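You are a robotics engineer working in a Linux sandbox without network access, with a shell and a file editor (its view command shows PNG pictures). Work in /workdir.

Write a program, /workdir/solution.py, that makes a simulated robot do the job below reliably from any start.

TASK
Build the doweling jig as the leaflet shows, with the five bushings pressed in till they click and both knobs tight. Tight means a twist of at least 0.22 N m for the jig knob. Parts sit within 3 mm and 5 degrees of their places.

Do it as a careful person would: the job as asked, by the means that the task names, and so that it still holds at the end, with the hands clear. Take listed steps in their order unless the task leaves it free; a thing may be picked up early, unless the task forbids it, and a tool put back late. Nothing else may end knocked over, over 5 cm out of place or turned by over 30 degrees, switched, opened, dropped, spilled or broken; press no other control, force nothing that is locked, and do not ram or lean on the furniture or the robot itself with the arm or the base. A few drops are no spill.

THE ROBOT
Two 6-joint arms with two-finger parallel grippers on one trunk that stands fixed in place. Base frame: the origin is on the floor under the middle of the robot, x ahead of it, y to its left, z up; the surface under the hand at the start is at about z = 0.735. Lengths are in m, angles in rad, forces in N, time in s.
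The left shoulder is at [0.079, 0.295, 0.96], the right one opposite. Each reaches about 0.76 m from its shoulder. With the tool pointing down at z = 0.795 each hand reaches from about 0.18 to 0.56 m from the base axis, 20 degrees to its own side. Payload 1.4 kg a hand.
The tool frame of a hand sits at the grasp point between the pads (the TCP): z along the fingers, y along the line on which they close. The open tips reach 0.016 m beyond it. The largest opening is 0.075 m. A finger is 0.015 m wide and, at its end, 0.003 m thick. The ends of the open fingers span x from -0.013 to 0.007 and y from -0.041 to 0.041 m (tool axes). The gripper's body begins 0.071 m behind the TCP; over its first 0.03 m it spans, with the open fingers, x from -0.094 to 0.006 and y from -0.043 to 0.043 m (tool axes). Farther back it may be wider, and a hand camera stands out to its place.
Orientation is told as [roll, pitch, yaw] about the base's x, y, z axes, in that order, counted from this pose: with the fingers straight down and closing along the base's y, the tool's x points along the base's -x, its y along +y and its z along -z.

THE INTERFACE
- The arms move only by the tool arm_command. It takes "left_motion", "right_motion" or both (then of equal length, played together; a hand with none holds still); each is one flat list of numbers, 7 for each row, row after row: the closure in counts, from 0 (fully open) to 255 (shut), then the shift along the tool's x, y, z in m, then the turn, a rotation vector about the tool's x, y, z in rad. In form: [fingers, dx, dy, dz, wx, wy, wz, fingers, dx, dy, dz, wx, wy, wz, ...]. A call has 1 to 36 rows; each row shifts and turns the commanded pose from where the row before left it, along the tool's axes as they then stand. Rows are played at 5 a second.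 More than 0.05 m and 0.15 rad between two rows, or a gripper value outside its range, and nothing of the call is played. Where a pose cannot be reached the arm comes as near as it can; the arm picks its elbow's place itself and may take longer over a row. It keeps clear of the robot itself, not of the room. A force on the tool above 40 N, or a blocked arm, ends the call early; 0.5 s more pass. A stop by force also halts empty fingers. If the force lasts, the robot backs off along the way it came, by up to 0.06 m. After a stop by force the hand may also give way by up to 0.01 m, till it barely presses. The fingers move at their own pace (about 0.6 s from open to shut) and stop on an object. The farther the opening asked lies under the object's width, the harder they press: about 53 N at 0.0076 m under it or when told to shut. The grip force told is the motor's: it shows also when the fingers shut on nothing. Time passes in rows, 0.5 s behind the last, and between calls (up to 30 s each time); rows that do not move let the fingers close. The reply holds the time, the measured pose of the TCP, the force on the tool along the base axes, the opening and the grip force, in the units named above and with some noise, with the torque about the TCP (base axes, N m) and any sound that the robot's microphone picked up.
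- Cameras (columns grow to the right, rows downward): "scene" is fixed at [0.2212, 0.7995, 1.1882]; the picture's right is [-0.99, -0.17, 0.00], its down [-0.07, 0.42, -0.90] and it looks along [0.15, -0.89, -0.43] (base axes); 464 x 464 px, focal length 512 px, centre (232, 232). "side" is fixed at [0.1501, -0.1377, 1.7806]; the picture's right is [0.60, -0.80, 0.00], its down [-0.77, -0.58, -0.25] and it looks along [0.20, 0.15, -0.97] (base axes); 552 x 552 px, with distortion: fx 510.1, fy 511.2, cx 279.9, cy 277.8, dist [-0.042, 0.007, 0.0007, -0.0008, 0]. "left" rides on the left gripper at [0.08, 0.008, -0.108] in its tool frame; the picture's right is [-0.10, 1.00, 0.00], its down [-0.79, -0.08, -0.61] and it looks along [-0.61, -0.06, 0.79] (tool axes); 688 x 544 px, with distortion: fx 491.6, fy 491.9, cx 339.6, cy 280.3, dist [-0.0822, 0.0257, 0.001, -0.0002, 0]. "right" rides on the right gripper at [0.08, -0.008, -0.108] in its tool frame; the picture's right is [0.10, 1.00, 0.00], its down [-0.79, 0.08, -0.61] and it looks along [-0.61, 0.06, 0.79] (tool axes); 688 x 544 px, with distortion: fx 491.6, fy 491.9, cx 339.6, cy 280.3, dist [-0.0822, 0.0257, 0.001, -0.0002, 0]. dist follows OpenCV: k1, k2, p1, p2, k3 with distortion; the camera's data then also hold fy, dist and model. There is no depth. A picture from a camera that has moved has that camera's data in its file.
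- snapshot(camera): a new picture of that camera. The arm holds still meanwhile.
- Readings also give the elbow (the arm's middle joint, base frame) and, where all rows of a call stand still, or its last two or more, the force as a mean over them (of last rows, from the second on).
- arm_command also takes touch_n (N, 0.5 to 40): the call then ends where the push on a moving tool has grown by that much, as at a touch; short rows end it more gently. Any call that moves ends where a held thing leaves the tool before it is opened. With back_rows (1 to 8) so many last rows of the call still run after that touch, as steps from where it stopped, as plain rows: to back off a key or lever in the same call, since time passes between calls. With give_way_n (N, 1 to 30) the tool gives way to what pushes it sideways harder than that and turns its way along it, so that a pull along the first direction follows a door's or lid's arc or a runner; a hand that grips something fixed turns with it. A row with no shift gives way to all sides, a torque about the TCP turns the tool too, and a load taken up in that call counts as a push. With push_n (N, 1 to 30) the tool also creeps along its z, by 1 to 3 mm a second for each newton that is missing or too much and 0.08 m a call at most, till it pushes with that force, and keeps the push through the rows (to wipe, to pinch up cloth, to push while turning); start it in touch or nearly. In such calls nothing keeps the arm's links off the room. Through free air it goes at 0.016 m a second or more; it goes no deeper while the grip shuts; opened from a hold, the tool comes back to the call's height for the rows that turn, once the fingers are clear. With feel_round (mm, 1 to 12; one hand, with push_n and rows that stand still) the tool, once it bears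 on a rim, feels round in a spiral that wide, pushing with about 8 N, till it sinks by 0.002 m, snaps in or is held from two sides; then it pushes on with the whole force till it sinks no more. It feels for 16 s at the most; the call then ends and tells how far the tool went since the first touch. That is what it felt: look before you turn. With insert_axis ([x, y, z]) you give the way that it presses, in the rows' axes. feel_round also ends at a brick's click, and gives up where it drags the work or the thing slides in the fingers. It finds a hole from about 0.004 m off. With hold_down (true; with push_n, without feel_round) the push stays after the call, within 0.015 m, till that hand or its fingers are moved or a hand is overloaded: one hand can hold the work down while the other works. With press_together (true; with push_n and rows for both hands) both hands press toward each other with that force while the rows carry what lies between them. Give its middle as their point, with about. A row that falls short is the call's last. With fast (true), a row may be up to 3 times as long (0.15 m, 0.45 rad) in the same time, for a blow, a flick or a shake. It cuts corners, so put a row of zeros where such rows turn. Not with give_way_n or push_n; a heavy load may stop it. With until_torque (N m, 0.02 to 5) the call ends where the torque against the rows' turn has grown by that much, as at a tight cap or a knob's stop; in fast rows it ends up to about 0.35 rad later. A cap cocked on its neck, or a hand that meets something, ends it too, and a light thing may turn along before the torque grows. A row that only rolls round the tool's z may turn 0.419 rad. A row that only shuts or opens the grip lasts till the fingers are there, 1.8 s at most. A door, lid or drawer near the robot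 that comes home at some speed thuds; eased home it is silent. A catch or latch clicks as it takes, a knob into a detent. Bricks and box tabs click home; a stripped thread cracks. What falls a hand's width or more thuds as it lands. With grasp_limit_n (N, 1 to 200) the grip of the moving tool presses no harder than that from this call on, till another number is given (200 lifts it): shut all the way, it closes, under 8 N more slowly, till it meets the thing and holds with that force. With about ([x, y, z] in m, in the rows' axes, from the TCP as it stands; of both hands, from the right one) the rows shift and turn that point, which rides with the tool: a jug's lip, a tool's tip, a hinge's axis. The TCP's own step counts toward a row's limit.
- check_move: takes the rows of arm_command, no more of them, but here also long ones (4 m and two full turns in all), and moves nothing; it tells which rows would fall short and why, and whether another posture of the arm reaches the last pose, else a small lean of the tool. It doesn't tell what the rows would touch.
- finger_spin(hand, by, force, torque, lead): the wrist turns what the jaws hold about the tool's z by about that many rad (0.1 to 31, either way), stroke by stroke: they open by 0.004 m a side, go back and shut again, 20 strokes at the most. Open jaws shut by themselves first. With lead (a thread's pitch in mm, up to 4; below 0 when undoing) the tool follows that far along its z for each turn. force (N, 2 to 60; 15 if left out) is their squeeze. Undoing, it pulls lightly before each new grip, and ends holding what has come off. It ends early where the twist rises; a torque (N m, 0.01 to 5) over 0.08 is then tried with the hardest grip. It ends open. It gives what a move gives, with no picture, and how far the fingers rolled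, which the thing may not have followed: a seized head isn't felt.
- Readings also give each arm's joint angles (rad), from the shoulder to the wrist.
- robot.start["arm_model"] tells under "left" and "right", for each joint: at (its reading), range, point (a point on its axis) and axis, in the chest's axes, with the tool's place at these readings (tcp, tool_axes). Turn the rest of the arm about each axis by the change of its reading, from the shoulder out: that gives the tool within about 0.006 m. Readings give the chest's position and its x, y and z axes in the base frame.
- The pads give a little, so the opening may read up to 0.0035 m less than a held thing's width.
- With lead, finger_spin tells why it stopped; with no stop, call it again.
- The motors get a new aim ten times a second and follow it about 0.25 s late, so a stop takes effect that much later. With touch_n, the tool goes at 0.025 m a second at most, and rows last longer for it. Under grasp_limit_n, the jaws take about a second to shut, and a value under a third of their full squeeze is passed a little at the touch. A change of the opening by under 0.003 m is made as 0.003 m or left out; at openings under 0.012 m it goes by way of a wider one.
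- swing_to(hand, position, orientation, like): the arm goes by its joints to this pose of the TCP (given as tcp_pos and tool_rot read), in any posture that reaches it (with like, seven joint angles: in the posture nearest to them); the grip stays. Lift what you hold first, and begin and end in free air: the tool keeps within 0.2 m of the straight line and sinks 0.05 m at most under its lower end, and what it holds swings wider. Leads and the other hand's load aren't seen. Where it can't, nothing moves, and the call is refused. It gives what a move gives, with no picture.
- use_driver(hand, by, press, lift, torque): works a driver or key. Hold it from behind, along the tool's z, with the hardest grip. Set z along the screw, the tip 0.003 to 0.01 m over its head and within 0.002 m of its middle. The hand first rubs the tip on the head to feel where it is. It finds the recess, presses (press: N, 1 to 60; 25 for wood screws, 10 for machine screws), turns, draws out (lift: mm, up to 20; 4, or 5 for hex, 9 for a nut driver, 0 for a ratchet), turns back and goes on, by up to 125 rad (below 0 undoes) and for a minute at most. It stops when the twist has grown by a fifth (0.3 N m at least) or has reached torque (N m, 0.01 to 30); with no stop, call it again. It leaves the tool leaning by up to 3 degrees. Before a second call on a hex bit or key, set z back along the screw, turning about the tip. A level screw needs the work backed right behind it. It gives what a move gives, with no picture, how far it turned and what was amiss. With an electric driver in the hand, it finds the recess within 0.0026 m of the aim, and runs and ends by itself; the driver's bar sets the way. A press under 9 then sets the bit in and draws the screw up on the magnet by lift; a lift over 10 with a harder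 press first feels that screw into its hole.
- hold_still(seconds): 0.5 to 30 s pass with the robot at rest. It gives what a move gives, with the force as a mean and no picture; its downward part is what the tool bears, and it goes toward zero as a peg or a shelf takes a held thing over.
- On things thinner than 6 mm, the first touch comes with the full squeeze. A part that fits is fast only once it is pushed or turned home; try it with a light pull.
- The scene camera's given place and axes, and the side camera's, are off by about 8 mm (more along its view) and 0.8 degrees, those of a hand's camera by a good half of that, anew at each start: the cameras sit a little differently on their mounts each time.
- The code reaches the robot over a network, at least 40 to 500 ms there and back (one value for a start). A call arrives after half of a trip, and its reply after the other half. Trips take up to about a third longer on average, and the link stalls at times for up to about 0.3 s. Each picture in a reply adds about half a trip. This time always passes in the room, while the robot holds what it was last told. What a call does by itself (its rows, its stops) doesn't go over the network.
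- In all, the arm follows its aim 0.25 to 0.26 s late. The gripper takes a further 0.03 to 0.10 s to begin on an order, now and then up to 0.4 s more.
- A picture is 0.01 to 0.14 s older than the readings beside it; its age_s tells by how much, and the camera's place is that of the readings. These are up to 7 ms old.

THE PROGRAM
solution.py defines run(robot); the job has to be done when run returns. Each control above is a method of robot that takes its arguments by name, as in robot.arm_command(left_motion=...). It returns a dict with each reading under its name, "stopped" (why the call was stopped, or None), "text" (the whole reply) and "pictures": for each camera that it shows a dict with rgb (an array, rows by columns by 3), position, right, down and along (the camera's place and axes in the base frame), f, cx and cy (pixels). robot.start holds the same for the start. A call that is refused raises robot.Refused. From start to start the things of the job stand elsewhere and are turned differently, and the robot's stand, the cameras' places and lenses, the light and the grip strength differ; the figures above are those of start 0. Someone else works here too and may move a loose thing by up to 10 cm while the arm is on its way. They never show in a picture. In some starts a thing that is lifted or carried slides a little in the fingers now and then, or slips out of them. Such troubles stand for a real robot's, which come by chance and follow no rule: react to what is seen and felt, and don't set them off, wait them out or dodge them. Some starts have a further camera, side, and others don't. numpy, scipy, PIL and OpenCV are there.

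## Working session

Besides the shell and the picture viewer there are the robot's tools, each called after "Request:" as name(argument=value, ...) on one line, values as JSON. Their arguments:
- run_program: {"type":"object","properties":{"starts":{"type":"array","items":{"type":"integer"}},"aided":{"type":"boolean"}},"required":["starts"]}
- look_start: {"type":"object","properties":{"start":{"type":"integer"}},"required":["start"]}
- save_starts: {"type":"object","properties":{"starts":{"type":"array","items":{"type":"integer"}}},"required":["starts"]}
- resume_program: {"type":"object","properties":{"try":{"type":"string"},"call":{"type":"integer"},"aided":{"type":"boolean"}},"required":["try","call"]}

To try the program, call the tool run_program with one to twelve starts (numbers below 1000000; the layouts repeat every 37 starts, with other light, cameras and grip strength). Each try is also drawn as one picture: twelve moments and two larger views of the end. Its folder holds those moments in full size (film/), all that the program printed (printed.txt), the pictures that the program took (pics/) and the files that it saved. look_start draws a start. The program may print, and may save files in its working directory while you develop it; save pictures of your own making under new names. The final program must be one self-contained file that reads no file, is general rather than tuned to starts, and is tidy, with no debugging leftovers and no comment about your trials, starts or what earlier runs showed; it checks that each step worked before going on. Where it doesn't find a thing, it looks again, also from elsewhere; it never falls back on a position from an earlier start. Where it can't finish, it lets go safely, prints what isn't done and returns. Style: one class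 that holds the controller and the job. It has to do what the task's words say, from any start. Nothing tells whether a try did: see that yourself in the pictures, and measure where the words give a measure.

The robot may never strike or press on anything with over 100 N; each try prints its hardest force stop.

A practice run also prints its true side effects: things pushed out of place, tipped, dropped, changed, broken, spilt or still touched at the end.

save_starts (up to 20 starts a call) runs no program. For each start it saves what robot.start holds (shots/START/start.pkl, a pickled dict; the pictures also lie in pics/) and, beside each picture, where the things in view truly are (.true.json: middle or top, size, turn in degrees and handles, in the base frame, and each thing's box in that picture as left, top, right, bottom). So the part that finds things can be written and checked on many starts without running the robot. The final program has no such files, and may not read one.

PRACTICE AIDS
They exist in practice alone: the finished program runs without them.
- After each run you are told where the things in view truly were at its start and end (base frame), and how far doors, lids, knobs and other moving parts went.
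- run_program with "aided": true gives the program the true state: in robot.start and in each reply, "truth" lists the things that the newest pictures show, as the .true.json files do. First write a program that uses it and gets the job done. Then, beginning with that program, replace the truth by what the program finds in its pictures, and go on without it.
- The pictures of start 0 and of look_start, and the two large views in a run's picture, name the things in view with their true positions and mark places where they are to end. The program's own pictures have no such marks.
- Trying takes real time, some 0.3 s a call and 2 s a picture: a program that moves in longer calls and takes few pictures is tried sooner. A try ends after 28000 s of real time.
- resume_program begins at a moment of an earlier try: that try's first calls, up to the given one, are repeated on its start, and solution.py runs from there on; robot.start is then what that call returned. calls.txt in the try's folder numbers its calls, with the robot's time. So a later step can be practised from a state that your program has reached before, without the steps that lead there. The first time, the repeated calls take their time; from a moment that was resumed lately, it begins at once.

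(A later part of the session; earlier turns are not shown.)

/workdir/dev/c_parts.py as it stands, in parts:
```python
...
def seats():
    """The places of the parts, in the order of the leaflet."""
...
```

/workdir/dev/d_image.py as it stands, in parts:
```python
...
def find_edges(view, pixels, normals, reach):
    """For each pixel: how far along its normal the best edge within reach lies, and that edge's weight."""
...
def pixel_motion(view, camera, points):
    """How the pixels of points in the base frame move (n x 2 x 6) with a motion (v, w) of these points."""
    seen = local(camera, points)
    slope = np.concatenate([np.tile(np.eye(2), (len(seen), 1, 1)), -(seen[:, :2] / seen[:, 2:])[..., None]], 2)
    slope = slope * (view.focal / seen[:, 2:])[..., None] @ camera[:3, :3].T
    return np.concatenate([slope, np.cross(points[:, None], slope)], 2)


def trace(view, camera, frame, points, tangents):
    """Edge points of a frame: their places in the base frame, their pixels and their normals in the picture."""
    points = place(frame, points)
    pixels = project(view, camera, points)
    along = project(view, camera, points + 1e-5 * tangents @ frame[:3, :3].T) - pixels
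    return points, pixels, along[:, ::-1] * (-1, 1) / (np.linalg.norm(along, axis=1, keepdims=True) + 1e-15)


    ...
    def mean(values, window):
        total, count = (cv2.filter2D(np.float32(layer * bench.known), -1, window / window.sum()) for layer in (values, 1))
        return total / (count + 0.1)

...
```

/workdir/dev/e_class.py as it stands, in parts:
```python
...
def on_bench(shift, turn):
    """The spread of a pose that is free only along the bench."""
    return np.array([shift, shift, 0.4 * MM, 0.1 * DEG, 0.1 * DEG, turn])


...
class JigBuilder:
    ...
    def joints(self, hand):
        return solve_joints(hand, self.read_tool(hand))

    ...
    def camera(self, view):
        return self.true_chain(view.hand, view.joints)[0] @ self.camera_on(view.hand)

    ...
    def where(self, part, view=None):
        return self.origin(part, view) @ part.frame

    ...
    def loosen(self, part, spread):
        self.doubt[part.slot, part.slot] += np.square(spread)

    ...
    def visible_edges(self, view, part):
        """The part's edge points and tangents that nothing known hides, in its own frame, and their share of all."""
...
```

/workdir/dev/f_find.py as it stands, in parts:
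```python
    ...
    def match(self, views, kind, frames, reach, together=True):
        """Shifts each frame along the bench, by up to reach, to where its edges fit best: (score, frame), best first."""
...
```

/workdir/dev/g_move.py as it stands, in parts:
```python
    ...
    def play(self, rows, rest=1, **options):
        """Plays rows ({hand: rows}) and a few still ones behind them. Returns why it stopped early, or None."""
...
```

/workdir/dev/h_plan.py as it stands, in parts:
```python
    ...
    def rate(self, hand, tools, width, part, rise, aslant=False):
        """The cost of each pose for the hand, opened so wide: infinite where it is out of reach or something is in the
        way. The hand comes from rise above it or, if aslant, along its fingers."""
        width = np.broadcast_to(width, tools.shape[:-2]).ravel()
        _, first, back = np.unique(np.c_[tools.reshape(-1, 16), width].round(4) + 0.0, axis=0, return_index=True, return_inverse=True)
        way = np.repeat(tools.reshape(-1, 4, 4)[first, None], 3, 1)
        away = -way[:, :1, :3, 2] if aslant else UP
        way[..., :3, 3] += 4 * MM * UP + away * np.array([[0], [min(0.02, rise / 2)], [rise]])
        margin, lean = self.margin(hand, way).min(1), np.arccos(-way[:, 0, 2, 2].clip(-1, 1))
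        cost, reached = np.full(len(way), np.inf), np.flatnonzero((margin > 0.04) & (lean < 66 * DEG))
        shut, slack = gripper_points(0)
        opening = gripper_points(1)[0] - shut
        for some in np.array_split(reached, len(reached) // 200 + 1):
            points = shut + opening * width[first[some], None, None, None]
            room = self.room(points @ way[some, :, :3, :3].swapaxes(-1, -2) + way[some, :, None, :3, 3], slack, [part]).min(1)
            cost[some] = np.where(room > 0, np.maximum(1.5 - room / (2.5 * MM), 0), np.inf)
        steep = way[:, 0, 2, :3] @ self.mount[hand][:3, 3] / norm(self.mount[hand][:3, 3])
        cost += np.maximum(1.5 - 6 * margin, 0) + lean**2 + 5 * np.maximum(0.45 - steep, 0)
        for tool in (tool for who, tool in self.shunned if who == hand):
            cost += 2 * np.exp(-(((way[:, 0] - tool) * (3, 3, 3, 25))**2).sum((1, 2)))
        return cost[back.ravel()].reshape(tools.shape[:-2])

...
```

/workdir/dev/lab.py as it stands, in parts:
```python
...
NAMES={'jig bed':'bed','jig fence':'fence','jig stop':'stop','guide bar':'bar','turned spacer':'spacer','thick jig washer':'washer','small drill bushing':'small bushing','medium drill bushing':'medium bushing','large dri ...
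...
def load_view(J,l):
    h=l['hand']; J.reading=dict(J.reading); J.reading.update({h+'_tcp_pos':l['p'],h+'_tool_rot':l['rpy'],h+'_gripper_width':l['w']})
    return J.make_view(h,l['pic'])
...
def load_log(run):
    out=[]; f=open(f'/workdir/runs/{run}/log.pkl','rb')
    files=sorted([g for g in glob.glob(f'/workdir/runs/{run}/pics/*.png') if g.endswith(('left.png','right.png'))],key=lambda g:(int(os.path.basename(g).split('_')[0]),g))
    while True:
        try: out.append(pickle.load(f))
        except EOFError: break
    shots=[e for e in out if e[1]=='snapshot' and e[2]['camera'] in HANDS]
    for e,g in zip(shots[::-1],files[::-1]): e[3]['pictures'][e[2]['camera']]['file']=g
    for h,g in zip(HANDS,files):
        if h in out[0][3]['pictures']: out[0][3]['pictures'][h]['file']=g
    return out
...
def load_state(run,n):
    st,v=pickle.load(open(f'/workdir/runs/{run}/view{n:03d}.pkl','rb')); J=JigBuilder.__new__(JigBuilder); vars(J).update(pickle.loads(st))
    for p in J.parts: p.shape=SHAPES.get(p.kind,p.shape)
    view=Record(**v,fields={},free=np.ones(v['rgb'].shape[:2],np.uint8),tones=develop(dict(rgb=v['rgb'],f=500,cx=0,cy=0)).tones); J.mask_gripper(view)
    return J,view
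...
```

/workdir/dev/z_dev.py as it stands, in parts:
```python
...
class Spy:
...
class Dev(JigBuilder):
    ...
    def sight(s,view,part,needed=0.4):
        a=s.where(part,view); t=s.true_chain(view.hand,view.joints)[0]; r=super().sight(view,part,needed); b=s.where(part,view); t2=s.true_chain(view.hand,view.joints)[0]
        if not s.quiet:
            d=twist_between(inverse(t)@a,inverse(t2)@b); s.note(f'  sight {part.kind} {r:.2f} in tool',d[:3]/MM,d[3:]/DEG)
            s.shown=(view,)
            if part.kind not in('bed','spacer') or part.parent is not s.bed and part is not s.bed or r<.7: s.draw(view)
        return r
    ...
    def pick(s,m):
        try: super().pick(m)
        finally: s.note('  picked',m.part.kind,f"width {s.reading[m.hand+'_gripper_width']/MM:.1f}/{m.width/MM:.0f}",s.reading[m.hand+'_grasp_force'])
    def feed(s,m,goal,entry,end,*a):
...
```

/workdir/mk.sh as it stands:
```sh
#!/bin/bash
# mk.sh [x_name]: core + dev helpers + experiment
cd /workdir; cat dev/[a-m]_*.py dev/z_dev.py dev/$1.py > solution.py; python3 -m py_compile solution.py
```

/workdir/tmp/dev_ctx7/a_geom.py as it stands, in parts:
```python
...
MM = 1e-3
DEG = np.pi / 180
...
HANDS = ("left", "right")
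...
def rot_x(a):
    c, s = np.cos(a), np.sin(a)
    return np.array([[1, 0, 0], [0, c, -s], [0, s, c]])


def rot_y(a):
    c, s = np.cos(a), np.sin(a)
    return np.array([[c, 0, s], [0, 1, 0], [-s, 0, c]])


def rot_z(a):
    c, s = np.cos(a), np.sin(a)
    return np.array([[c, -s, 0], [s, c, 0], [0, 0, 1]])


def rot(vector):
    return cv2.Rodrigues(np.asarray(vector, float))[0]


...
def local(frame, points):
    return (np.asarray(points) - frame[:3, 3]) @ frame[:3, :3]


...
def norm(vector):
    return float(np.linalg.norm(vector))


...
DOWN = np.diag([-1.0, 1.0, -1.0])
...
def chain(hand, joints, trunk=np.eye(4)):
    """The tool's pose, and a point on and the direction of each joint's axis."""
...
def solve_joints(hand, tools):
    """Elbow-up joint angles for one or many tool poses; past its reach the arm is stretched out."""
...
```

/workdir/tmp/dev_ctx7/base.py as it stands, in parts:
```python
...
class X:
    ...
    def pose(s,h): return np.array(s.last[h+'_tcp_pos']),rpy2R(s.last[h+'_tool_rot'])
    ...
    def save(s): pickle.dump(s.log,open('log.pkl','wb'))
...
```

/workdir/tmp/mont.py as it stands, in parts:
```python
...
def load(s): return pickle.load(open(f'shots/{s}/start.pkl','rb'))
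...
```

View /workdir/tmp/m.png

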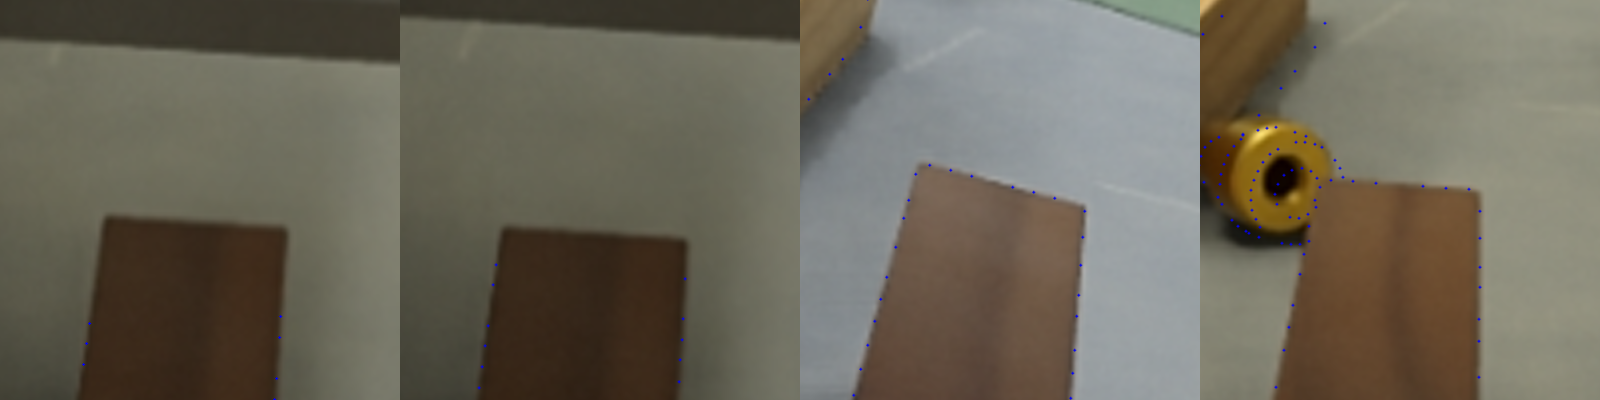

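```bash
cd /workdir; cat > tmp/fe.py <<'E'
# fe.py run... : true error at the start of each feed, in the bed's frame
exec(open('/workdir/dev/lab.py').read())
import re
np.set_printoptions(precision=1)
for run in sys.argv[1:]:
    L={e[0]:e[3] for e in load_log(run)}; kind=None; out=[]
    for line in open(f'/workdir/runs/{run}/printed.txt'):
        m=re.match(r'\[(\d+) .*plan (.*) (left|right) cost',line)
        if m: kind=m[2]
        m=re.match(r'\[(\d+) .*feed (\d+) calls from \[(.*?)\] \[.*?\] to \[(.*?)\]',line)
        if not m: continue
        n1=int(m[1]); n0=n1-int(m[2]); a=np.array(m[3].split(),float); b=np.array(m[4].split(),float)
        T=L[n0].get('truth') or []
        bed=[t for t in T if t['name']=='jig bed']; P=[t for t in T if NAMES.get(t['name'])==kind]
        if not bed or not P or a[2]<11: continue
        B=pose(bed[0]['centre'],rot_z(bed[0]['yaw']*DEG)); p=max(P,key=lambda t:t['centre'][2])
        e=min([(local(B,p['centre'])-s.frames[0,:3,3])[:2]/MM for s in seats() if s.kind==kind],key=norm)
        e-=(B[:3,:3].T@a)[:2]
        out.append(f"{kind[:4]}@{n0}:{e[0]:.0f},{e[1]:.0f}/{m[2]}"+('' if b[2]<9 and norm(b[:2])<3 else f'!{norm(b[:2]):.0f},{b[2]:.0f}'))
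    print(run,' '.join(out))
E
python3 tmp/fe.py $(cd runs; ls -d 019*)
```

```text
019_start10 stop@41:0,-2/6 fenc@70:10,-0/13!2,12 fenc@92:10,-0/13!8,13 fenc@118:9,-0/13!8,13 fenc@143:9,-1/13!11,14 fenc@189:1,0/18 spac@237:1,-2/14 spac@278:-0,-1/13 bar@312:1,0/7 smal@339:1,0/5 medi@379:1,0/15!2,19 medi@401:1,1/16!3,18 medi@426:1,-0/15!2,18 medi@451:2,0/16!1,16 medi@500:-7,10/14!12,4 medi@588:1,0/7 larg@628:1,1/5 medi@677:-2,-1/13!1,15 medi@699:-4,0/12!1,16 medi@718:-4,0/12!3,18 medi@736:-4,0/12!1,17 medi@783:0,1/9 smal@920:-1,-1/13!13,17 smal@942:-0,0/5 wash@984:1,-1/6 wash@1015:-0,-1/9 knob@1049:0,-0/2
019_start11 stop@35:1,-3/5 fenc@65:8,1/13!8,13 fenc@90:9,-1/12!6,14 fenc@113:8,-0/12!2,13 fenc@135:9,0/12!2,13 fenc@180:-8,-0/13!5,13 fenc@202:-9,-0/12!6,13 fenc@225:-10,-1/12!3,13 fenc@246:-9,0/13!8,13 fenc@289:3,-0/12!14,-0
019_start12 stop@32:1,-3/5 fenc@55:0,-0/4 spac@83:-0,-1/16!1,58 spac@106:-0,-2/18!1,58 spac@133:-1,-1/17!1,58 spac@158:-0,-1/13!2,75 spac@200:1,-3/17!1,58 spac@225:2,-2/14!1,58 spac@247:2,-2/13!3,75 spac@266:2,-2/13!4,76 spac@310:-1,-2/17 spac@347:0,-1/14 bar@388:3,-1/14!2,36 bar@417:3,-2/15!1,16 bar@448:-0,-0/12 smal@483:-0,-0/8 medi@523:1,-1/5 larg@561:-1,-1/6 medi@625:-0,-0/6 smal@668:2,1/13!2,18 smal@689:3,1/13!3,18 smal@711:3,2/12!3,18 smal@732:3,3/15!5,16 smal@786:0,1/5 wash@831:3,-2/6 wash@862:-1,-1/6 knob@1035:-1,-2/5
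019_start15 stop@42:1,-1/6 fenc@70:0,0/14!8,13 fenc@94:1,1/14!6,13 fenc@115:1,0/8 spac@143:-1,-1/15!1,58 spac@169:-1,-1/13!2,75 spac@192:-0,-0/15!1,58 spac@217:-1,-1/12!6,76 spac@262:1,1/13 spac@294:-2,-2/12 bar@335:1,-1/11 smal@368:0,-0/7 medi@425:1,0/5 larg@463:2,-1/4 medi@519:2,-1/15!1,15 medi@542:-1,0/19!1,13 medi@568:-1,-0/14!1,15 medi@591:-1,-0/14!1,14 medi@634:-4,-0/12!2,16 medi@652:-4,-1/13!4,17 medi@672:-5,-1/12!2,17 medi@691:-5,-1/12!7,17 medi@734:1,0/12!11,17 medi@754:2,0/7 smal@813:1,-1/6 wash@852:1,-1/7 wash@888:-0,-3/5
019_start16 stop@36:0,-2/4 fenc@62:2,-0/13!2,13 fenc@84:1,-0/5 spac@111:-1,-1/21 spac@157:-1,-2/12!8,78 spac@177:-1,-2/12 bar@214:1,-0/16 smal@270:0,-0/8 medi@316:2,-2/14 medi@437:-1,1/13!13,18 medi@482:-1,1/12!12,19 medi@533:-2,-1/6!42,4
019_start18 stop@49:1,-1/5 fenc@73:-1,-1/14!10,13 fenc@95:0,-1/5 spac@124:2,-2/12 spac@154:-0,-0/14 bar@194:-0,-0/15 smal@249:1,-1/7 medi@307:2,-0/4 larg@347:-0,-0/4 medi@407:1,0/18!1,9 medi@432:1,-0/15!1,10 medi@454:0,-0/14!0,10 medi@478:-1,-1/15 medi@525:-1,-1/4 smal@582:3,-0/12!23,4
019_start19 stop@33:1,-3/4 fenc@62:0,0/6 spac@91:1,-1/18!1,57 spac@118:0,-1/18!1,57 spac@146:2,-0/21 spac@187:-0,-1/13 bar@230:2,-1/10 smal@267:1,-2/9 medi@326:2,-1/6 larg@362:1,-1/6 medi@431:1,-0/15!1,10 medi@455:-1,-0/16!1,11 medi@477:-0,-0/15!1,11 medi@502:-2,-1/16!1,12 medi@546:0,-0/4 smal@622:-0,-1/5 wash@661:1,0/14!7,15 wash@682:-0,-0/11!13,-1 wash@739:-1,-1/14!16,4 wash@763:1,0/16 wash@791:-1,-1/14 wash@816:-2,-2/13!6,15 wash@861:-0,0/16 wash@885:-0,1/15!13,6 wash@911:-1,0/12!11,16 wash@930:-0,0/17 wash@980:1,-1/16 wash@1006:0,-1/15 wash@1029:0,-0/16 wash@1054:1,-0/16 wash@1101:2,-1/16 wash@1130:1,-1/18 wash@1157:-0,-1/15 wash@1185:1,-1/17 wash@1230:1,-0/15 wash@1258:0,-1/17 wash@1286:1,0/16 wash@1311:0,-1/15 wash@1357:-2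,0/17 wash@1384:-2,-1/12!7,16 wash@1405:-2,-1/14!9,16 wash@1426:-2,-1/13 wash@1470:2,2/13!10,15 wash@1490:1,0/16 wash@1515:1,-0/15 wash@1540:-0,-0/15
019_start21 stop@43:-0,-3/6 fenc@74:-0,-2/4 spac@98:2,-1/14!1,61 spac@124:-1,-3/16!1,60 spac@149:-2,-3/12!6,78 spac@170:-2,-3/12!7,78 spac@214:0,-2/12 spac@271:-0,0/13 bar@312:-0,-1/13!8,37 bar@337:-1,-1/25 smal@382:1,-1/7 medi@424:1,-1/6 larg@474:0,-0/4 medi@537:2,0/15!1,11 medi@560:0,0/13!8,16 medi@581:-0,0/17!0,9 medi@608:-1,-0/15!1,13 medi@655:-1,-0/6 smal@724:-1,1/6 wash@763:-1,-2/5 wash@790:-0,0/7 knob@953:-1,-2/2
019_start22 stop@37:0,-1/5 fenc@68:1,-0/12!7,14 fenc@92:-0,-1/5 spac@121:-1,-0/13!2,76 spac@142:-1,-1/15!1,59 spac@167:-1,-1/13!5,76 spac@192:-2,-1/12!3,76 spac@232:1,1/13!3,76 spac@252:1,0/13!6,76 spac@275:-0,1/21 spac@317:1,-1/12 bar@353:-0,-1/7 smal@383:1,1/12!0,11 smal@406:1,-1/51!1,12 smal@466:2,-1/17!1,11 smal@496:1,-1/16!2,10 smal@542:1,-1/15!1,16 smal@564:0,1/14!1,13 smal@586:1,1/19!1,12 smal@612:1,1/16!1,14 smal@659:0,1/6 medi@704:2,-1/7 larg@744:0,-0/4 medi@809:-0,-1/17!2,10 medi@835:-1,-1/15!1,10 medi@856:-1,0/16!1,12 medi@879:-1,0/15!1,12 medi@931:-2,1/12!0,20 medi@951:-1,-0/11!1,22 medi@972:-0,0/12!1,25 medi@994:-2,-0/12!3,24 medi@1039:-0,-2/6 smal@1097:0,-1/4 wash@1137:2,3/13!3,16 wash@1156:1,1/12!7,17 wash@1174:1,1/5 wash@1198:0,-1/7
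019_start23 stop@42:2,-1/6 fenc@71:-1,-1/11!15,1
019_start4 stop@40:1,0/5 fenc@70:-1,2/4 spac@101:1,-1/18 spac@148:-0,1/19 bar@191:1,1/17 smal@235:2,0/16!4,9 smal@262:2,-2/19!27,8 smal@294:2,0/15!3,9 smal@320:-304,45/3!5,12 smal@385:0,3/4
019_start7 stop@39:-0,-3/5 fenc@65:1,-1/4 spac@95:0,-3/21 spac@148:1,-0/17!1,60 spac@173:0,0/13!6,77 spac@194:0,-0/16!1,60 spac@219:-1,-3/16!1,60 spac@264:2,-2/12 bar@300:-1,-1/21 bar@337:1,-1/7 smal@364:1,-1/8 medi@402:2,0/3 larg@473:2,1/12!8,16 larg@492:1,0/4 medi@551:1,0/15!1,9 medi@577:0,-1/18!1,9 medi@603:0,-0/15!1,11 medi@626:0,-1/14!1,10 medi@678:1,-1/9 smal@743:1,-1/5 wash@777:-0,0/13!6,16 wash@797:-1,0/13!10,17 wash@819:1,1/13!8,17 wash@839:1,2/13!7,16 wash@886:1,-0/7 wash@911:-0,-2/7
```

```bash
cd /workdir; for s in 22 21 18 7 19 12 15; do echo == $s; grep -h "feed\|plan" runs/019_start$s/printed.txt | sed -E 's/ +/ /g; s/\[([0-9]+) [0-9]+s\]/\1/' | awk '/plan/{k=$3" "$4" "$0; sub(/.*lean/,"lean",k); kk=$3} /feed/{print kk, $0}' | grep -v "feed [1-9] calls" | sed -E 's/calls from \[[^]]*\]//; s/\] \[[^]]*\] TRUE/] T/' | cut -c1-120 | grep -v "^wash\|^fence" | head -12; done
```

```text
== 22
spacer 134 feed 13  [ 0.04 -0.05 -0.06] to [ 1.76 1.67 75.66] T [0.438, -0.078, 0.864] y0.0 t1
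spacer 157 feed 15  [-0.14 -0.18 0.08] to [ 0.46 0.5 58.61] T [0.436, -0.079, 0.847] y1.0 t0
spacer 180 feed 13  [ 0.03 -0.13 0.01] to [ 3.82 2.47 75.69] T [0.439, -0.075, 0.864] y1.0 t1
spacer 204 feed 12  [ 0.14 -0.09 -0.07] to [ 2.47 1.52 76.03] T [0.438, -0.076, 0.864] y1.0 t1
spacer 245 feed 13  [-0.09 -0.04 0.22] to [ 2.46 0.49 75.64] T [0.44, -0.08, 0.864] y106.0 t1
spacer 265 feed 13  [0.08 0.1 0.02] to [ 5.57 1.2 76.01] T [0.442, -0.08, 0.865] y106.0 t3
spacer 296 feed 21  [0.14 0.11 0.02] to [ 0.11 -0.19 -0.96] T [0.436, -0.08, 0.787] y106.0 t0
spacer 329 feed 12  [ 0.12 0.05 -0.22] to [-0.05 -0.13 -0.3 ] T [0.411, -0.299, 0.787] y-119.0 t0
small 395 feed 12  [ 0.12 0.19 -0.24] to [ 0.37 -0.04 10.99] T [0.431, -0.128, 0.834] y141.0 t7
small 457 feed 51  [-0.1 0.02 0.11] to [ 0.89 -1.08 12.01] T [0.431, -0.128, 0.835] y140.0 t12
small 483 feed 17  [0.02 0.17 0.01] to [ 0.95 -0.98 10.56] T [0.433, -0.129, 0.834] y139.0 t9
small 512 feed 16  [-0.12 0.34 0.15] to [ 1.55 -0.89 10.23] T [0.433, -0.128, 0.834] y139.0 t8
== 21
spacer 112 feed 14  [ 0.28 -0.03 0.14] to [ 0.38 0.89 60.74] T [0.486, -0.079, 0.847] y-104.0 t0
spacer 140 feed 16  [ 0.06 0.14 -0.33] to [ 0.44 0.72 60.13] T [0.486, -0.079, 0.847] y-104.0 t0
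spacer 161 feed 12  [-0.19 0.05 0.05] to [ 6.18 1.69 78.06] T [0.491, -0.076, 0.864] y-103.0 t1
spacer 182 feed 12  [-0.19 0. 0.02] to [ 6.61 2.25 78.21] T [0.491, -0.074, 0.864] y-103.0 t2
spacer 226 feed 12  [-0.12 0.36 0.19] to [ 0.26 -0.61 -0.17] T [0.486, -0.081, 0.787] y-149.0 t0
spacer 284 feed 13  [ 0.13 0.42 -0.21] to [-0.34 -0.26 -0.53] T [0.461, -0.298, 0.787] y-149.0 t0
bar 325 feed 13  [-0.04 0.12 0.11] to [ 8.01 -0.63 37.06] T [0.481, -0.19, 0.855] y-97.0 t5
bar 362 feed 25  [ 0.08 -0. -0. ] to [ 0.59 -1.21 3.97] T [0.474, -0.19, 0.822] y-96.0 t2
medium 552 feed 15  [-0.24 0.18 -0.05] to [ 0.86 0.76 11.08] T [0.471, -0.222, 0.837] y-94.0 t2
medium 573 feed 13  [-0.15 0.1 0.14] to [ 8.2 0.78 15.84] T [0.479, -0.222, 0.841] y-93.0 t4
medium 598 feed 17  [-0.21 0.12 -0.24] to [0.29 0.24 9.4 ] T [0.471, -0.222, 0.835] y-93.0 t1
medium 623 feed 15  [-0.15 0.1 0.1 ] to [ 0.95 -0.24 13.37] T [0.471, -0.222, 0.839] y-93.0 t4
== 18
spacer 136 feed 12  [-0.07 0.11 0.12] to [ 0.56 -0.17 -0.18] T [0.536, -0.081, 0.787] y19.0 t1
spacer 168 feed 14  [ 0.21 0.18 -0.45] to [ 0.34 0.31 -0.44] T [0.511, -0.299, 0.787] y-161.0 t0
bar 209 feed 15  [-0.18 0.05 0.12] to [-0.09 0.06 0.78] T [0.524, -0.19, 0.818] y83.0 t0
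medium 425 feed 18  [ 0.11 -0.05 -0.08] to [0.13 0.7 9.19] T [0.521, -0.223, 0.834] y-85.0 t1
medium 447 feed 15  [-0.65 -0.19 -0.09] to [0.6 0.5 9.67] T [0.521, -0.222, 0.835] y-85.0 t1
medium 468 feed 14  [-0.25 -0.15 -0. ] to [0.28 0.39 9.61] T [0.521, -0.222, 0.835] y-85.0 t1
medium 493 feed 15  [-0.08 0.02 -0.12] to [ 0.55 -0.48 8.93] T [0.52, -0.222, 0.834] y-85.0 t1
small 594 feed 12  [ 0.21 -0.18 -0.21] to [23.2 0.34 4.23] T [0.54, -0.254, 0.828] y-125.0 t5
== 7
spacer 116 feed 21  [-0.11 0.09 -0.06] to [ 0.64 0.67 -0.98] T [0.486, -0.08, 0.787] y-15.0 t2
spacer 165 feed 17  [ 0.12 -0.2 -0.42] to [ 0.82 0.89 59.66] T [0.462, -0.298, 0.847] y28.0 t1
spacer 186 feed 13  [-0.03 -0.02 -0.25] to [ 5.44 1.62 77.08] T [0.466, -0.296, 0.864] y28.0 t2
spacer 210 feed 16  [-0.29 -0.02 -0.01] to [ 0.97 1.01 59.77] T [0.461, -0.298, 0.847] y27.0 t1
spacer 235 feed 16  [ 0.03 -0.06 0.05] to [ 0.94 0.94 59.53] T [0.462, -0.298, 0.847] y27.0 t1
spacer 276 feed 12  [-0.04 0.04 0.06] to [ 0.55 -0.09 0.58] T [0.461, -0.299, 0.788] y-28.0 t1
bar 321 feed 21  [-0.08 0.21 0.09] to [ 0.55 -0.23 7.3 ] T [0.474, -0.189, 0.826] y-96.0 t4
large 485 feed 12  [-0.26 -0.14 0.09] to [ 8.25 1.82 16.45] T [0.484, -0.187, 0.841] y-163.0 t4
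medium 566 feed 15  [-0.16 0.36 -0.16] to [0.75 0.46 9.23] T [0.471, -0.222, 0.835] y-87.0 t0
medium 595 feed 18  [0.05 0.12 0.03] to [1.03 0.03 9.22] T [0.471, -0.222, 0.835] y-86.0 t0
medium 618 feed 15  [-0.3 0.06 0.07] to [ 0.44 0.3 11.16] T [0.471, -0.222, 0.837] y-86.0 t1
medium 640 feed 14  [-0.07 0.16 0.02] to [ 0.65 0.57 10.01] T [0.471, -0.222, 0.836] y-86.0 t1
== 19
spacer 109 feed 18  [ 0.09 0.13 -0.21] to [ 0.63 -0.61 57.22] T [0.487, -0.03, 0.847] y64.0 t0
spacer 136 feed 18  [-0.07 0.06 0. ] to [ 0.56 -0.59 56.87] T [0.487, -0.03, 0.847] y65.0 t1
spacer 167 feed 21  [-0.01 -0.3 0.1 ] to [-0.05 -1.27 -2.18] T [0.487, -0.03, 0.787] y65.0 t1
spacer 200 feed 13  [-0.22 0.07 0.05] to [-0.68 -0.37 0.39] T [0.461, -0.249, 0.788] y157.0 t0
bar 240 feed 10  [ 0.04 -0.01 0.06] to [-0.16 0.21 1.18] T [0.474, -0.14, 0.818] y-96.0 t0
medium 446 feed 15  [-0.23 0.13 -0.03] to [ 0.86 0.68 10.48] T [0.471, -0.172, 0.834] y-109.0 t2
medium 471 feed 16  [0.13 0.13 0. ] to [ 0.54 0.22 11.02] T [0.471, -0.172, 0.835] y-109.0 t2
medium 492 feed 15  [-0.24 0.09 -0.04] to [ 0.65 -0.02 10.57] T [0.471, -0.172, 0.835] y-109.0 t2
medium 518 feed 16  [ 0.19 0.08 -0.04] to [ 0.53 -0.13 11.71] T [0.471, -0.172, 0.836] y-109.0 t2
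== 12
spacer 99 feed 16  [ 0.19 -0.02 -0.01] to [ 0.58 -0.51 58.2 ] T [0.437, 0.07, 0.847] y-58.0 t1
spacer 124 feed 18  [-0.05 0. 0.14] to [ 0.49 -0.51 57.68] T [0.437, 0.07, 0.847] y-58.0 t1
spacer 150 feed 17  [-0.06 -0.04 -0. ] to [ 0.29 -0.76 57.84] T [0.437, 0.07, 0.847] y-59.0 t0
spacer 171 feed 13  [0.13 0.13 0.19] to [ 2.21 -0.51 74.77] T [0.439, 0.071, 0.864] y-58.0 t1
spacer 217 feed 17  [-0.16 -0.04 0.11] to [ 0.29 -0.94 58.35] T [0.437, 0.069, 0.847] y-114.0 t1
spacer 239 feed 14  [ 0.15 -0.14 0.21] to [ 0.7 -0.38 58.03] T [0.437, 0.069, 0.847] y-119.0 t1
spacer 260 feed 13  [-0.13 -0.32 0.25] to [ 1.93 -2.57 75.03] T [0.437, 0.065, 0.864] y-119.0 t1
spacer 279 feed 13  [ 0.15 -0.02 -0.02] to [ 3.34 -2.72 75.5 ] T [0.439, 0.066, 0.864] y-119.0 t2
spacer 327 feed 17  [ 0.04 -0.11 0.06] to [ 0.17 0.17 -1.23] T [0.436, 0.07, 0.787] y-103.0 t0
spacer 361 feed 14  [-0.21 -0.05 0.02] to [ 0.84 -0.03 -0.45] T [0.411, -0.148, 0.787] y-41.0 t0
bar 402 feed 14  [-0.05 0.21 0.13] to [ 2.19 0.28 36.35] T [0.425, -0.042, 0.854] y-96.0 t2
bar 432 feed 15  [-0.17 -0.01 -0.12] to [ 1.16 0.22 16.02] T [0.424, -0.04, 0.835] y-96.0 t3
== 15
spacer 158 feed 15  [-0.1 0.32 -0.1 ] to [ 0.04 0.92 58.18] T [0.437, -0.078, 0.847] y-136.0 t1
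spacer 182 feed 13  [-0.01 -0. 0.11] to [ 0.78 1.59 75.27] T [0.436, -0.076, 0.864] y-135.0 t1
spacer 207 feed 15  [-0.24 0.1 0.29] to [ 0.62 0.78 58.2 ] T [0.436, -0.078, 0.847] y-135.0 t1
spacer 229 feed 12  [-0.1 0.15 -0.18] to [ 5.54 1.46 75.98] T [0.44, -0.075, 0.864] y-135.0 t2
spacer 275 feed 13  [-0.04 -0.04 -0.05] to [ 0.07 -0.11 -0.55] T [0.437, -0.079, 0.787] y-119.0 t1
spacer 306 feed 12  [-0.11 0.08 -0.2 ] to [ 0.17 -0.13 0.4 ] T [0.412, -0.297, 0.787] y107.0 t0
bar 346 feed 11  [ 0.01 0.1 -0.11] to [0.65 0.06 1.31] T [0.424, -0.189, 0.821] y-96.0 t2
medium 534 feed 15  [ 0.04 0.01 -0.03] to [ 0.63 0.92 14.82] T [0.421, -0.222, 0.839] y-107.0 t3
medium 561 feed 19  [-0.12 0.3 -0.13] to [ 0.4 0.42 12.68] T [0.421, -0.221, 0.837] y-107.0 t2
medium 582 feed 14  [-0.02 0.16 0.17] to [ 0.43 0.67 14.59] T [0.421, -0.221, 0.839] y-107.0 t3
medium 605 feed 14  [-0.19 0.03 -0.04] to [ 0.88 -0.24 14.37] T [0.422, -0.221, 0.839] y-107.0 t3
medium 646 feed 12  [-0.12 0.2 -0.15] to [ 0.04 1.9 16.2 ] T [0.422, -0.216, 0.84] y-76.0 t5
```

```bash
cd /workdir; cat > tmp/db.py <<'E'
exec(open('/workdir/dev/lab.py').read())
rows_=[]
for run in sorted(glob.glob('/workdir/runs/019*')):
    run=os.path.basename(run); L=load_log(run)
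    for hand in HANDS:
        def rt(o): r,p,y=o[hand+'_tool_rot']; return pose(o[hand+'_tcp_pos'],rot_z(y)@rot_y(p)@rot_x(r)@DOWN)
        C=rt(L[0][3]); qp=solve_joints(hand,C); qcp=qp
        for n,call,kw,o in L[1:]:
            if hand+'_tcp_pos' not in o: continue
            q=solve_joints(hand,rt(o))
            rows=np.reshape(kw.get(hand+'_motion',[]),(-1,7))
            for r in rows: C=C@pose(r[1:4],rot(r[4:]))
            qc=solve_joints(hand,C)
            bad=len(rows) and (o['stopped'] or 'out of reach' in o['text'])
            still=0
            for r in rows[::-1]:
                if abs(r[1:]).max()>1e-9: break
                still+=1
            rows_.append((int(run.split('start')[1]),HANDS.index(hand),n,len(rows),still,bool(bad),rt(o)[2,3],o[hand+'_gripper_width'],o[hand+'_grasp_force'],*q,*qp,*qc,*qcp,*o[hand+'_force'],call=='snapshot',o['t']))
            if bad: C=rt(o); qc=q
            qp,qcp=q,qc
np.save('/workdir/tmp/db.npy',np.array(rows_,float))
E
python3 tmp/db.py; cat > tmp/db2.py <<'E'
import numpy as np,cv2
D=np.load('/workdir/tmp/db.npy'); q,qp,qc,qcp=D[:,9:15],D[:,15:21],D[:,21:27],D[:,27:33]
ok=(D[:,3]>0)&(D[:,4]>=1)&(D[:,5]==0)&(D[:,8]<5)&(D[:,7]>0.02)&(D[:,3]<8)
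print(ok.sum())
ims=[]
for j in range(6):
    im=np.full((400,440,3),255,np.uint8); cv2.line(im,(220,0),(220,400),(200,200,200)); cv2.line(im,(0,200),(440,200),(200,200,200))
    for k in (-1,-.5,.5,1): cv2.line(im,(0,int(200-k*150)),(440,int(200-k*150)),(230,230,230))
    for i in np.flatnonzero(ok):
        x=np.degrees(q[i,j]-qp[i,j]); y=np.degrees(qc[i,j]-q[i,j]); x=np.sign(x)*np.sqrt(abs(x))
        cv2.circle(im,(int(220+x*100),int(200-y*150)),1,(255,0,0) if D[i,1] else (0,0,255),-1)
    cv2.putText(im,f'j{j}',(5,20),0,.6,(0,0,0)); ims.append(im)
cv2.imwrite('/workdir/tmp/m.png',np.vstack([np.hstack(ims[:3]),np.hstack(ims[3:])]))
E
python3 tmp/db2.py
```

```text
2164
```

View /workdir/tmp/m.png

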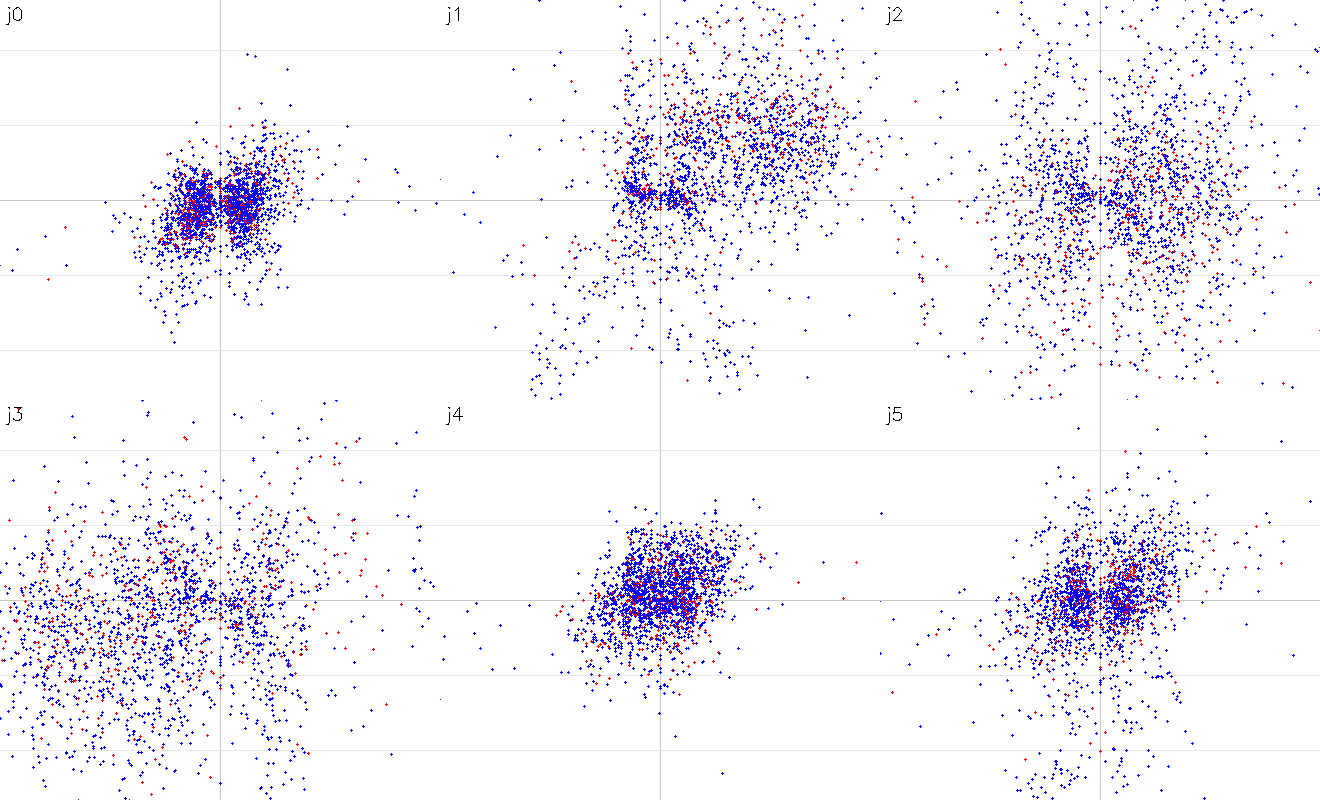

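```bash
cd /workdir; cp -r dev tmp/dev_ctx8; cat > dev/x_hyst.py <<'E'
def run(robot):
    J=Dev(Spy(robot)); hand='right'; out=[]
    for goal in pose((0.45,-0.2,0.93),rot_z(1.2)@rot_y(-0.3)@DOWN),:
        J.play({hand:J.rows(hand,[goal],straight=False)},rest=3)
        q0=solve_joints(hand,goal)
        tri=np.r_[np.arange(0,8),np.arange(8,-8,-1),np.arange(-8,8),np.arange(8,0,-1),0,1,0,-1,0,1,2,1,0,-1,-2,-1,0,3,-3,3,-3,0]*0.15*DEG
        for a in tri:
            J.play({hand:J.rows(hand,[chain(hand,q0+a*np.array([1,1,-1,1,1,1]))[0]])},rest=1)
            out.append(np.r_[a,J.joints(hand)-q0,J.reading[hand+'_force'],J.reading['t']])
        for k in range(4):
            J.play({hand:[]},rest=5); out.append(np.r_[0,J.joints(hand)-q0,J.reading[hand+'_force'],J.reading['t']])
    np.save('hyst.npy',out)
E
./mk.sh x_hyst
```

```text
(no output)
```

Request:
run_program(starts=[11,22])

```text
start 11: the program ran to its end; ended at 80 s after 71 calls; force stops 0; side effects: none; picture: runs/020_start11/film.png
truly, at the start (base frame, m): jig bed middle [0.432, -0.19, 0.79], turned -97.0 degrees; jig fence middle [0.555, -0.149, 0.751], turned -88.0 degrees; jig stop middle [0.518, -0.387, 0.749], turned -20.0 degrees; guide bar middle [0.307, -0.187, 0.745], turned -94.0 degrees; turned spacer middle [0.358, 0.006, 0.755], turned -49.0 degrees; thick jig washer middle [0.374, -0.465, 0.739], turned 169.0 degrees; turned spacer middle [0.395, 0.091, 0.755], turned 170.0 degrees; thick jig washer middle [0.472, -0.483, 0.739], turned -81.0 degrees; small drill bushing middle [0.529, 0.0, 0.743], turned 122.0 degrees; medium drill bushing middle [0.368, 0.139, 0.744], turned -29.0 degrees; large drill bushing middle [0.603, 0.085, 0.748], turned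 -9.0 degrees; medium drill bushing middle [0.299, 0.009, 0.744], turned -116.0 degrees; small drill bushing middle [0.319, 0.089, 0.743], turned 20.0 degrees; jig knob middle [0.237, -0.238, 0.748], turned 17.0 degrees; jig knob middle [0.399, -0.415, 0.748], turned -177.0 degrees; knob stile middle [0.365, 0.527, 0.756], turned 83.0 degrees
truly, at the end (base frame, m): jig bed middle [0.432, -0.19, 0.79], turned -97.0 degrees; jig fence middle [0.555, -0.149, 0.751], turned -88.0 degrees; jig stop middle [0.518, -0.387, 0.749], turned -20.0 degrees; guide bar middle [0.307, -0.187, 0.745], turned -94.0 degrees; turned spacer middle [0.358, 0.006, 0.755], turned -49.0 degrees; thick jig washer middle [0.374, -0.465, 0.739], turned 169.0 degrees; turned spacer middle [0.395, 0.091, 0.755], turned 170.0 degrees; thick jig washer middle [0.472, -0.483, 0.739], turned -81.0 degrees; small drill bushing middle [0.529, 0.0, 0.743], turned 122.0 degrees; medium drill bushing middle [0.368, 0.139, 0.744], turned -29.0 degrees; large drill bushing middle [0.603, 0.085, 0.748], turned -9.0 degrees; medium drill bushing middle [0.299, 0.009, 0.744], turned -116.0 degrees; small drill bushing middle [0.319, 0.089, 0.743], turned 20.0 degrees; jig knob middle [0.237, -0.238, 0.748], turned 17.0 degrees; jig knob middle [0.399, -0.415, 0.748], turned -177.0 degrees; knob stile middle [0.365, 0.527, 0.756], turned 83.0 degrees

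start 22: the program ran to its end; ended at 84 s after 71 calls; force stops 0; side effects: none; picture: runs/020_start22/film.png
truly, at the start (base frame, m): jig bed middle [0.432, -0.19, 0.79], turned -97.0 degrees; jig fence middle [0.571, -0.003, 0.751], turned -95.0 degrees; jig stop middle [0.55, -0.23, 0.749], turned 22.0 degrees; guide bar middle [0.319, -0.198, 0.745], turned 92.0 degrees; turned spacer middle [0.273, 0.033, 0.755], turned 104.0 degrees; thick jig washer middle [0.259, -0.059, 0.739], turned -136.0 degrees; turned spacer middle [0.337, 0.16, 0.755], turned -129.0 degrees; thick jig washer middle [0.269, -0.393, 0.739], turned -170.0 degrees; small drill bushing middle [0.342, 0.012, 0.743], turned 9.0 degrees; medium drill bushing middle [0.404, 0.142, 0.744], turned -141.0 degrees; large drill bushing middle [0.35, 0.069, 0.748], turned -115.0 degrees; medium drill bushing middle [0.237, -0.135, 0.744], turned -113.0 degrees; small drill bushing middle [0.491, 0.138, 0.743], turned 108.0 degrees; jig knob middle [0.35, -0.414, 0.748], turned 12.0 degrees; jig knob middle [0.288, -0.467, 0.748], turned 177.0 degrees; bushing holder middle [0.478, 0.043, 0.748], turned -97.0 degrees
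truly, at the end (base frame, m): jig bed middle [0.432, -0.19, 0.79], turned -97.0 degrees; jig fence middle [0.571, -0.003, 0.751], turned -95.0 degrees; jig stop middle [0.55, -0.23, 0.749], turned 22.0 degrees; guide bar middle [0.319, -0.198, 0.745], turned 92.0 degrees; turned spacer middle [0.273, 0.033, 0.755], turned 104.0 degrees; thick jig washer middle [0.259, -0.059, 0.739], turned -136.0 degrees; turned spacer middle [0.337, 0.16, 0.755], turned -129.0 degrees; thick jig washer middle [0.269, -0.393, 0.739], turned -170.0 degrees; small drill bushing middle [0.342, 0.012, 0.743], turned 9.0 degrees; medium drill bushing middle [0.404, 0.142, 0.744], turned -141.0 degrees; large drill bushing middle [0.35, 0.069, 0.748], turned -115.0 degrees; medium drill bushing middle [0.237, -0.135, 0.744], turned -113.0 degrees; small drill bushing middle [0.491, 0.138, 0.743], turned 108.0 degrees; jig knob middle [0.35, -0.414, 0.748], turned 12.0 degrees; jig knob middle [0.288, -0.467, 0.748], turned 177.0 degrees; bushing holder middle [0.478, 0.043, 0.748], turned -97.0 degrees
```

```bash
cd /workdir; cat > tmp/hy.py <<'E'
import numpy as np,cv2,sys
ims=[]
for run in sys.argv[1:]:
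  D=np.load(f'/workdir/runs/{run}/hyst.npy')
  for j in range(6):
    im=np.full((230,460,3),255,np.uint8); s=-1 if j==2 else 1
    for k in (-1,-.5,0,.5,1): cv2.line(im,(0,int(115-k*80)),(460,int(115-k*80)),(220,220,220))
    for col,c in (D[:,0],(0,0,0)),(s*D[:,1+j],(0,0,255)):
        P=np.c_[np.arange(len(D))*6+10,115-np.degrees(col)*80].astype(np.int32); cv2.polylines(im,[P],False,c)
        for p in P: cv2.circle(im,tuple(map(int,p)),1,c,-1)
    cv2.putText(im,f'j{j}',(5,20),0,.6,(0,0,0)); ims.append(im)
cv2.imwrite('/workdir/tmp/m.png',np.vstack([np.hstack(ims[i:i+3]) for i in range(0,len(ims),3)]))
E
python3 tmp/hy.py 020_start11 020_start22
```

```text
(no output)
```

View /workdir/tmp/m.png

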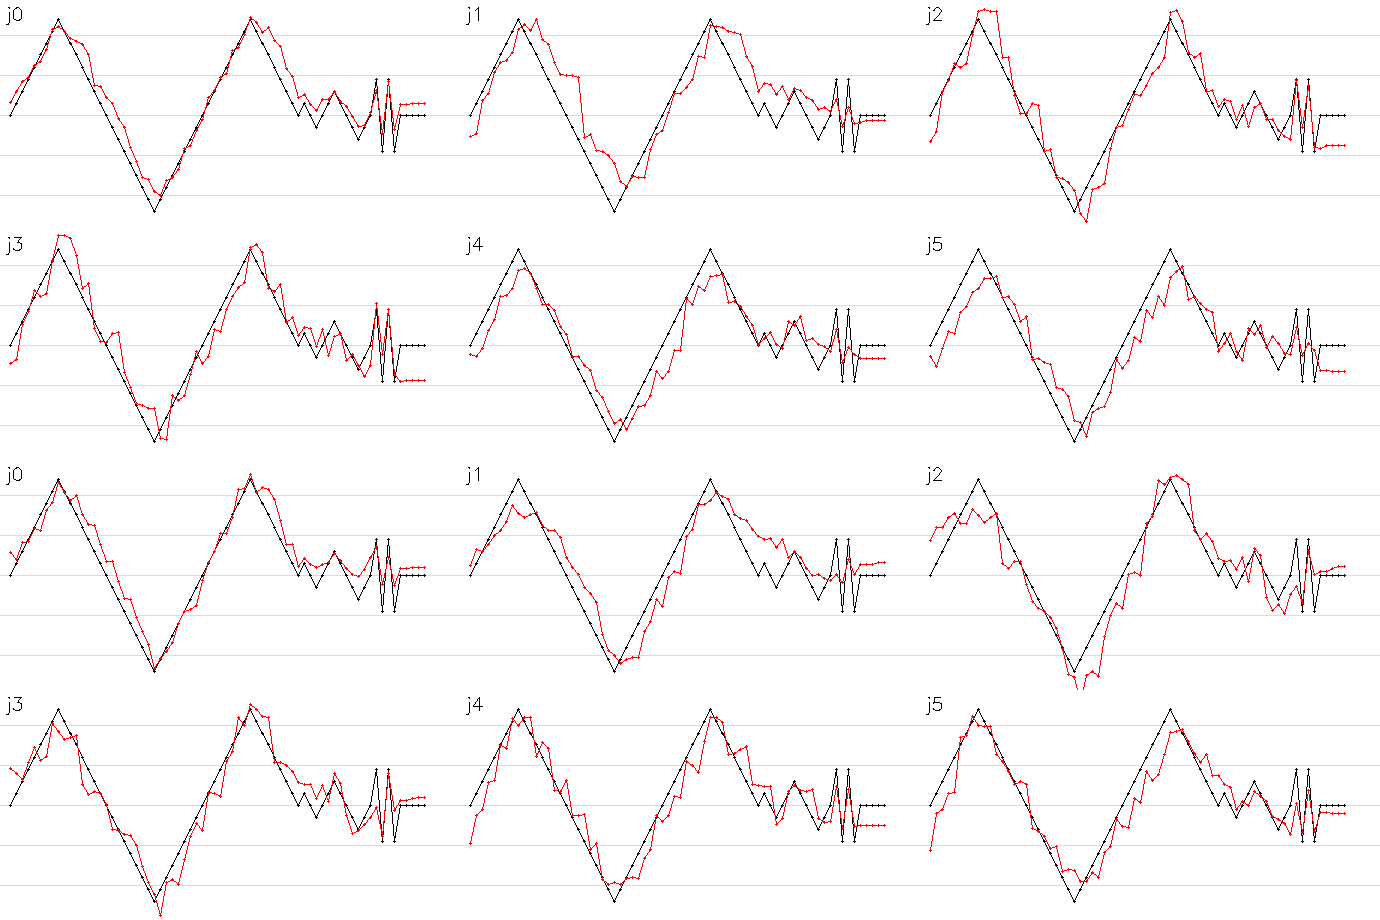

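```bash
cd /workdir; cat > tmp/seat.py <<'E'
exec(open('/workdir/dev/lab.py').read())
from collections import defaultdict
E_=defaultdict(list)
for run in sorted(glob.glob('/workdir/runs/01[789]*')):
    run=os.path.basename(run)
    try: L=load_log(run)
    except Exception as e: continue
    own=defaultdict(list)
    for n,_,_,o in L[::5]:
        T=o.get('truth') or []; bed=[t for t in T if t['name']=='jig bed']
        if not bed: continue
        B=pose((*bed[0]['centre'][:2],0),rot_z(bed[0]['yaw']*DEG))
        for t in T:
            k=NAMES.get(t['name'])
            for i,s in enumerate(seats()):
                if s.kind==k:
                    e=(local(B,t['centre'])-s.frames[0,:3,3])/MM
                    z={'fence':783,'stop':781,'spacer':787,'bar':817,'washer':831,'knob':848}.get(k,824)
                    if norm(e[:2])<5 and abs(t['centre'][2]/MM-z)<1.5: own[i,k].append(e[:2])
    for k,v in own.items(): E_[k].append(np.mean(v,0))
for k in sorted(E_): print(k,len(E_[k]),np.mean(E_[k],0),np.std(E_[k],0))
E
python3 tmp/seat.py
```

```text
(0, 'stop') 20 [ 0.35 -1.01] [0.28 0.69]
(1, 'fence') 18 [ 0.08 -0.65] [0.39 0.39]
(2, 'spacer') 18 [ 0.03 -0.57] [0.37 0.89]
(3, 'spacer') 18 [ 0.01 -0.2 ] [0.42 0.63]
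(4, 'bar') 18 [ 0.08 -0.39] [0.25 0.43]
(5, 'small bushing') 16 [-0.11 -0.54] [0.29 0.73]
(6, 'medium bushing') 13 [-0.17 -0.4 ] [0.34 0.57]
(7, 'large bushing') 12 [-0.11 -0.44] [0.32 0.51]
(8, 'medium bushing') 10 [-0.15 -0.28] [0.46 0.53]
(9, 'small bushing') 9 [-0.22 -0.35] [0.52 0.39]
(10, 'washer') 8 [ 0.17 -0.19] [0.3  0.35]
(11, 'washer') 8 [-0.24 -0.37] [0.22 0.29]
(12, 'knob') 8 [-0.07 -0.34] [0.21 0.4 ]
(13, 'knob') 8 [-0.05 -0.64] [0.3  0.37]
```

```bash
cd /workdir; cat > tmp/sy.py <<'E'
exec(open('/workdir/dev/lab.py').read())
import random
F=sorted(glob.glob('/workdir/runs/019*/view*.pkl')); random.seed(1); random.shuffle(F)
res={'stud':[],'peg':[],'spacer':[],'bar':[]}
t0=time.time()
for f in F:
    if time.time()-t0>200: break
    run=f.split('/')[-2]; n=int(f.split('view')[-1][:-4])
    if run.endswith(('t4','t11','t23')): continue
    J,v=load_state(run,n); bed=J.bed; full=bed.shape
    if norm(J.camera(v)[:3,3]-bed.frame[:3,3])>0.3: continue
    bed.shape=full[:1]; J.loosen(bed,on_bench(MM,.5*DEG))
    if len(J.visible_edges(v,bed)[0])<60 or J.sight(v,bed,.8)<.8: continue
    cam=J.camera(v)
    def meas(part,key):
        e=J.visible_edges(v,part)[:2]
        if len(e[0])<12: return
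        sp,px,nr=trace(v,cam,J.where(part,v),*e); off,w=find_edges(v,px,nr,4)
        A=np.einsum('ni,nik->nk',nr,pixel_motion(v,cam,sp))[:,:3]@bed.frame[:3,:2]*MM
        res[key].append((A.T@(A*w[:,None]),A.T@(w*off)))
    bed.shape=full[1:5]; meas(bed,'stud'); bed.shape=full[5:]; meas(bed,'peg'); bed.shape=full
for k,r in res.items():
    if r: print(k,len(r),np.linalg.solve(sum(a/np.trace(a) for a,b in r),sum(b/np.trace(a) for a,b in r)))
E
OMP_NUM_THREADS=1 python3 tmp/sy.py
```

```text
stud 148 [ 0.06 -0.03]
peg 8 [-0.1   0.22]
```

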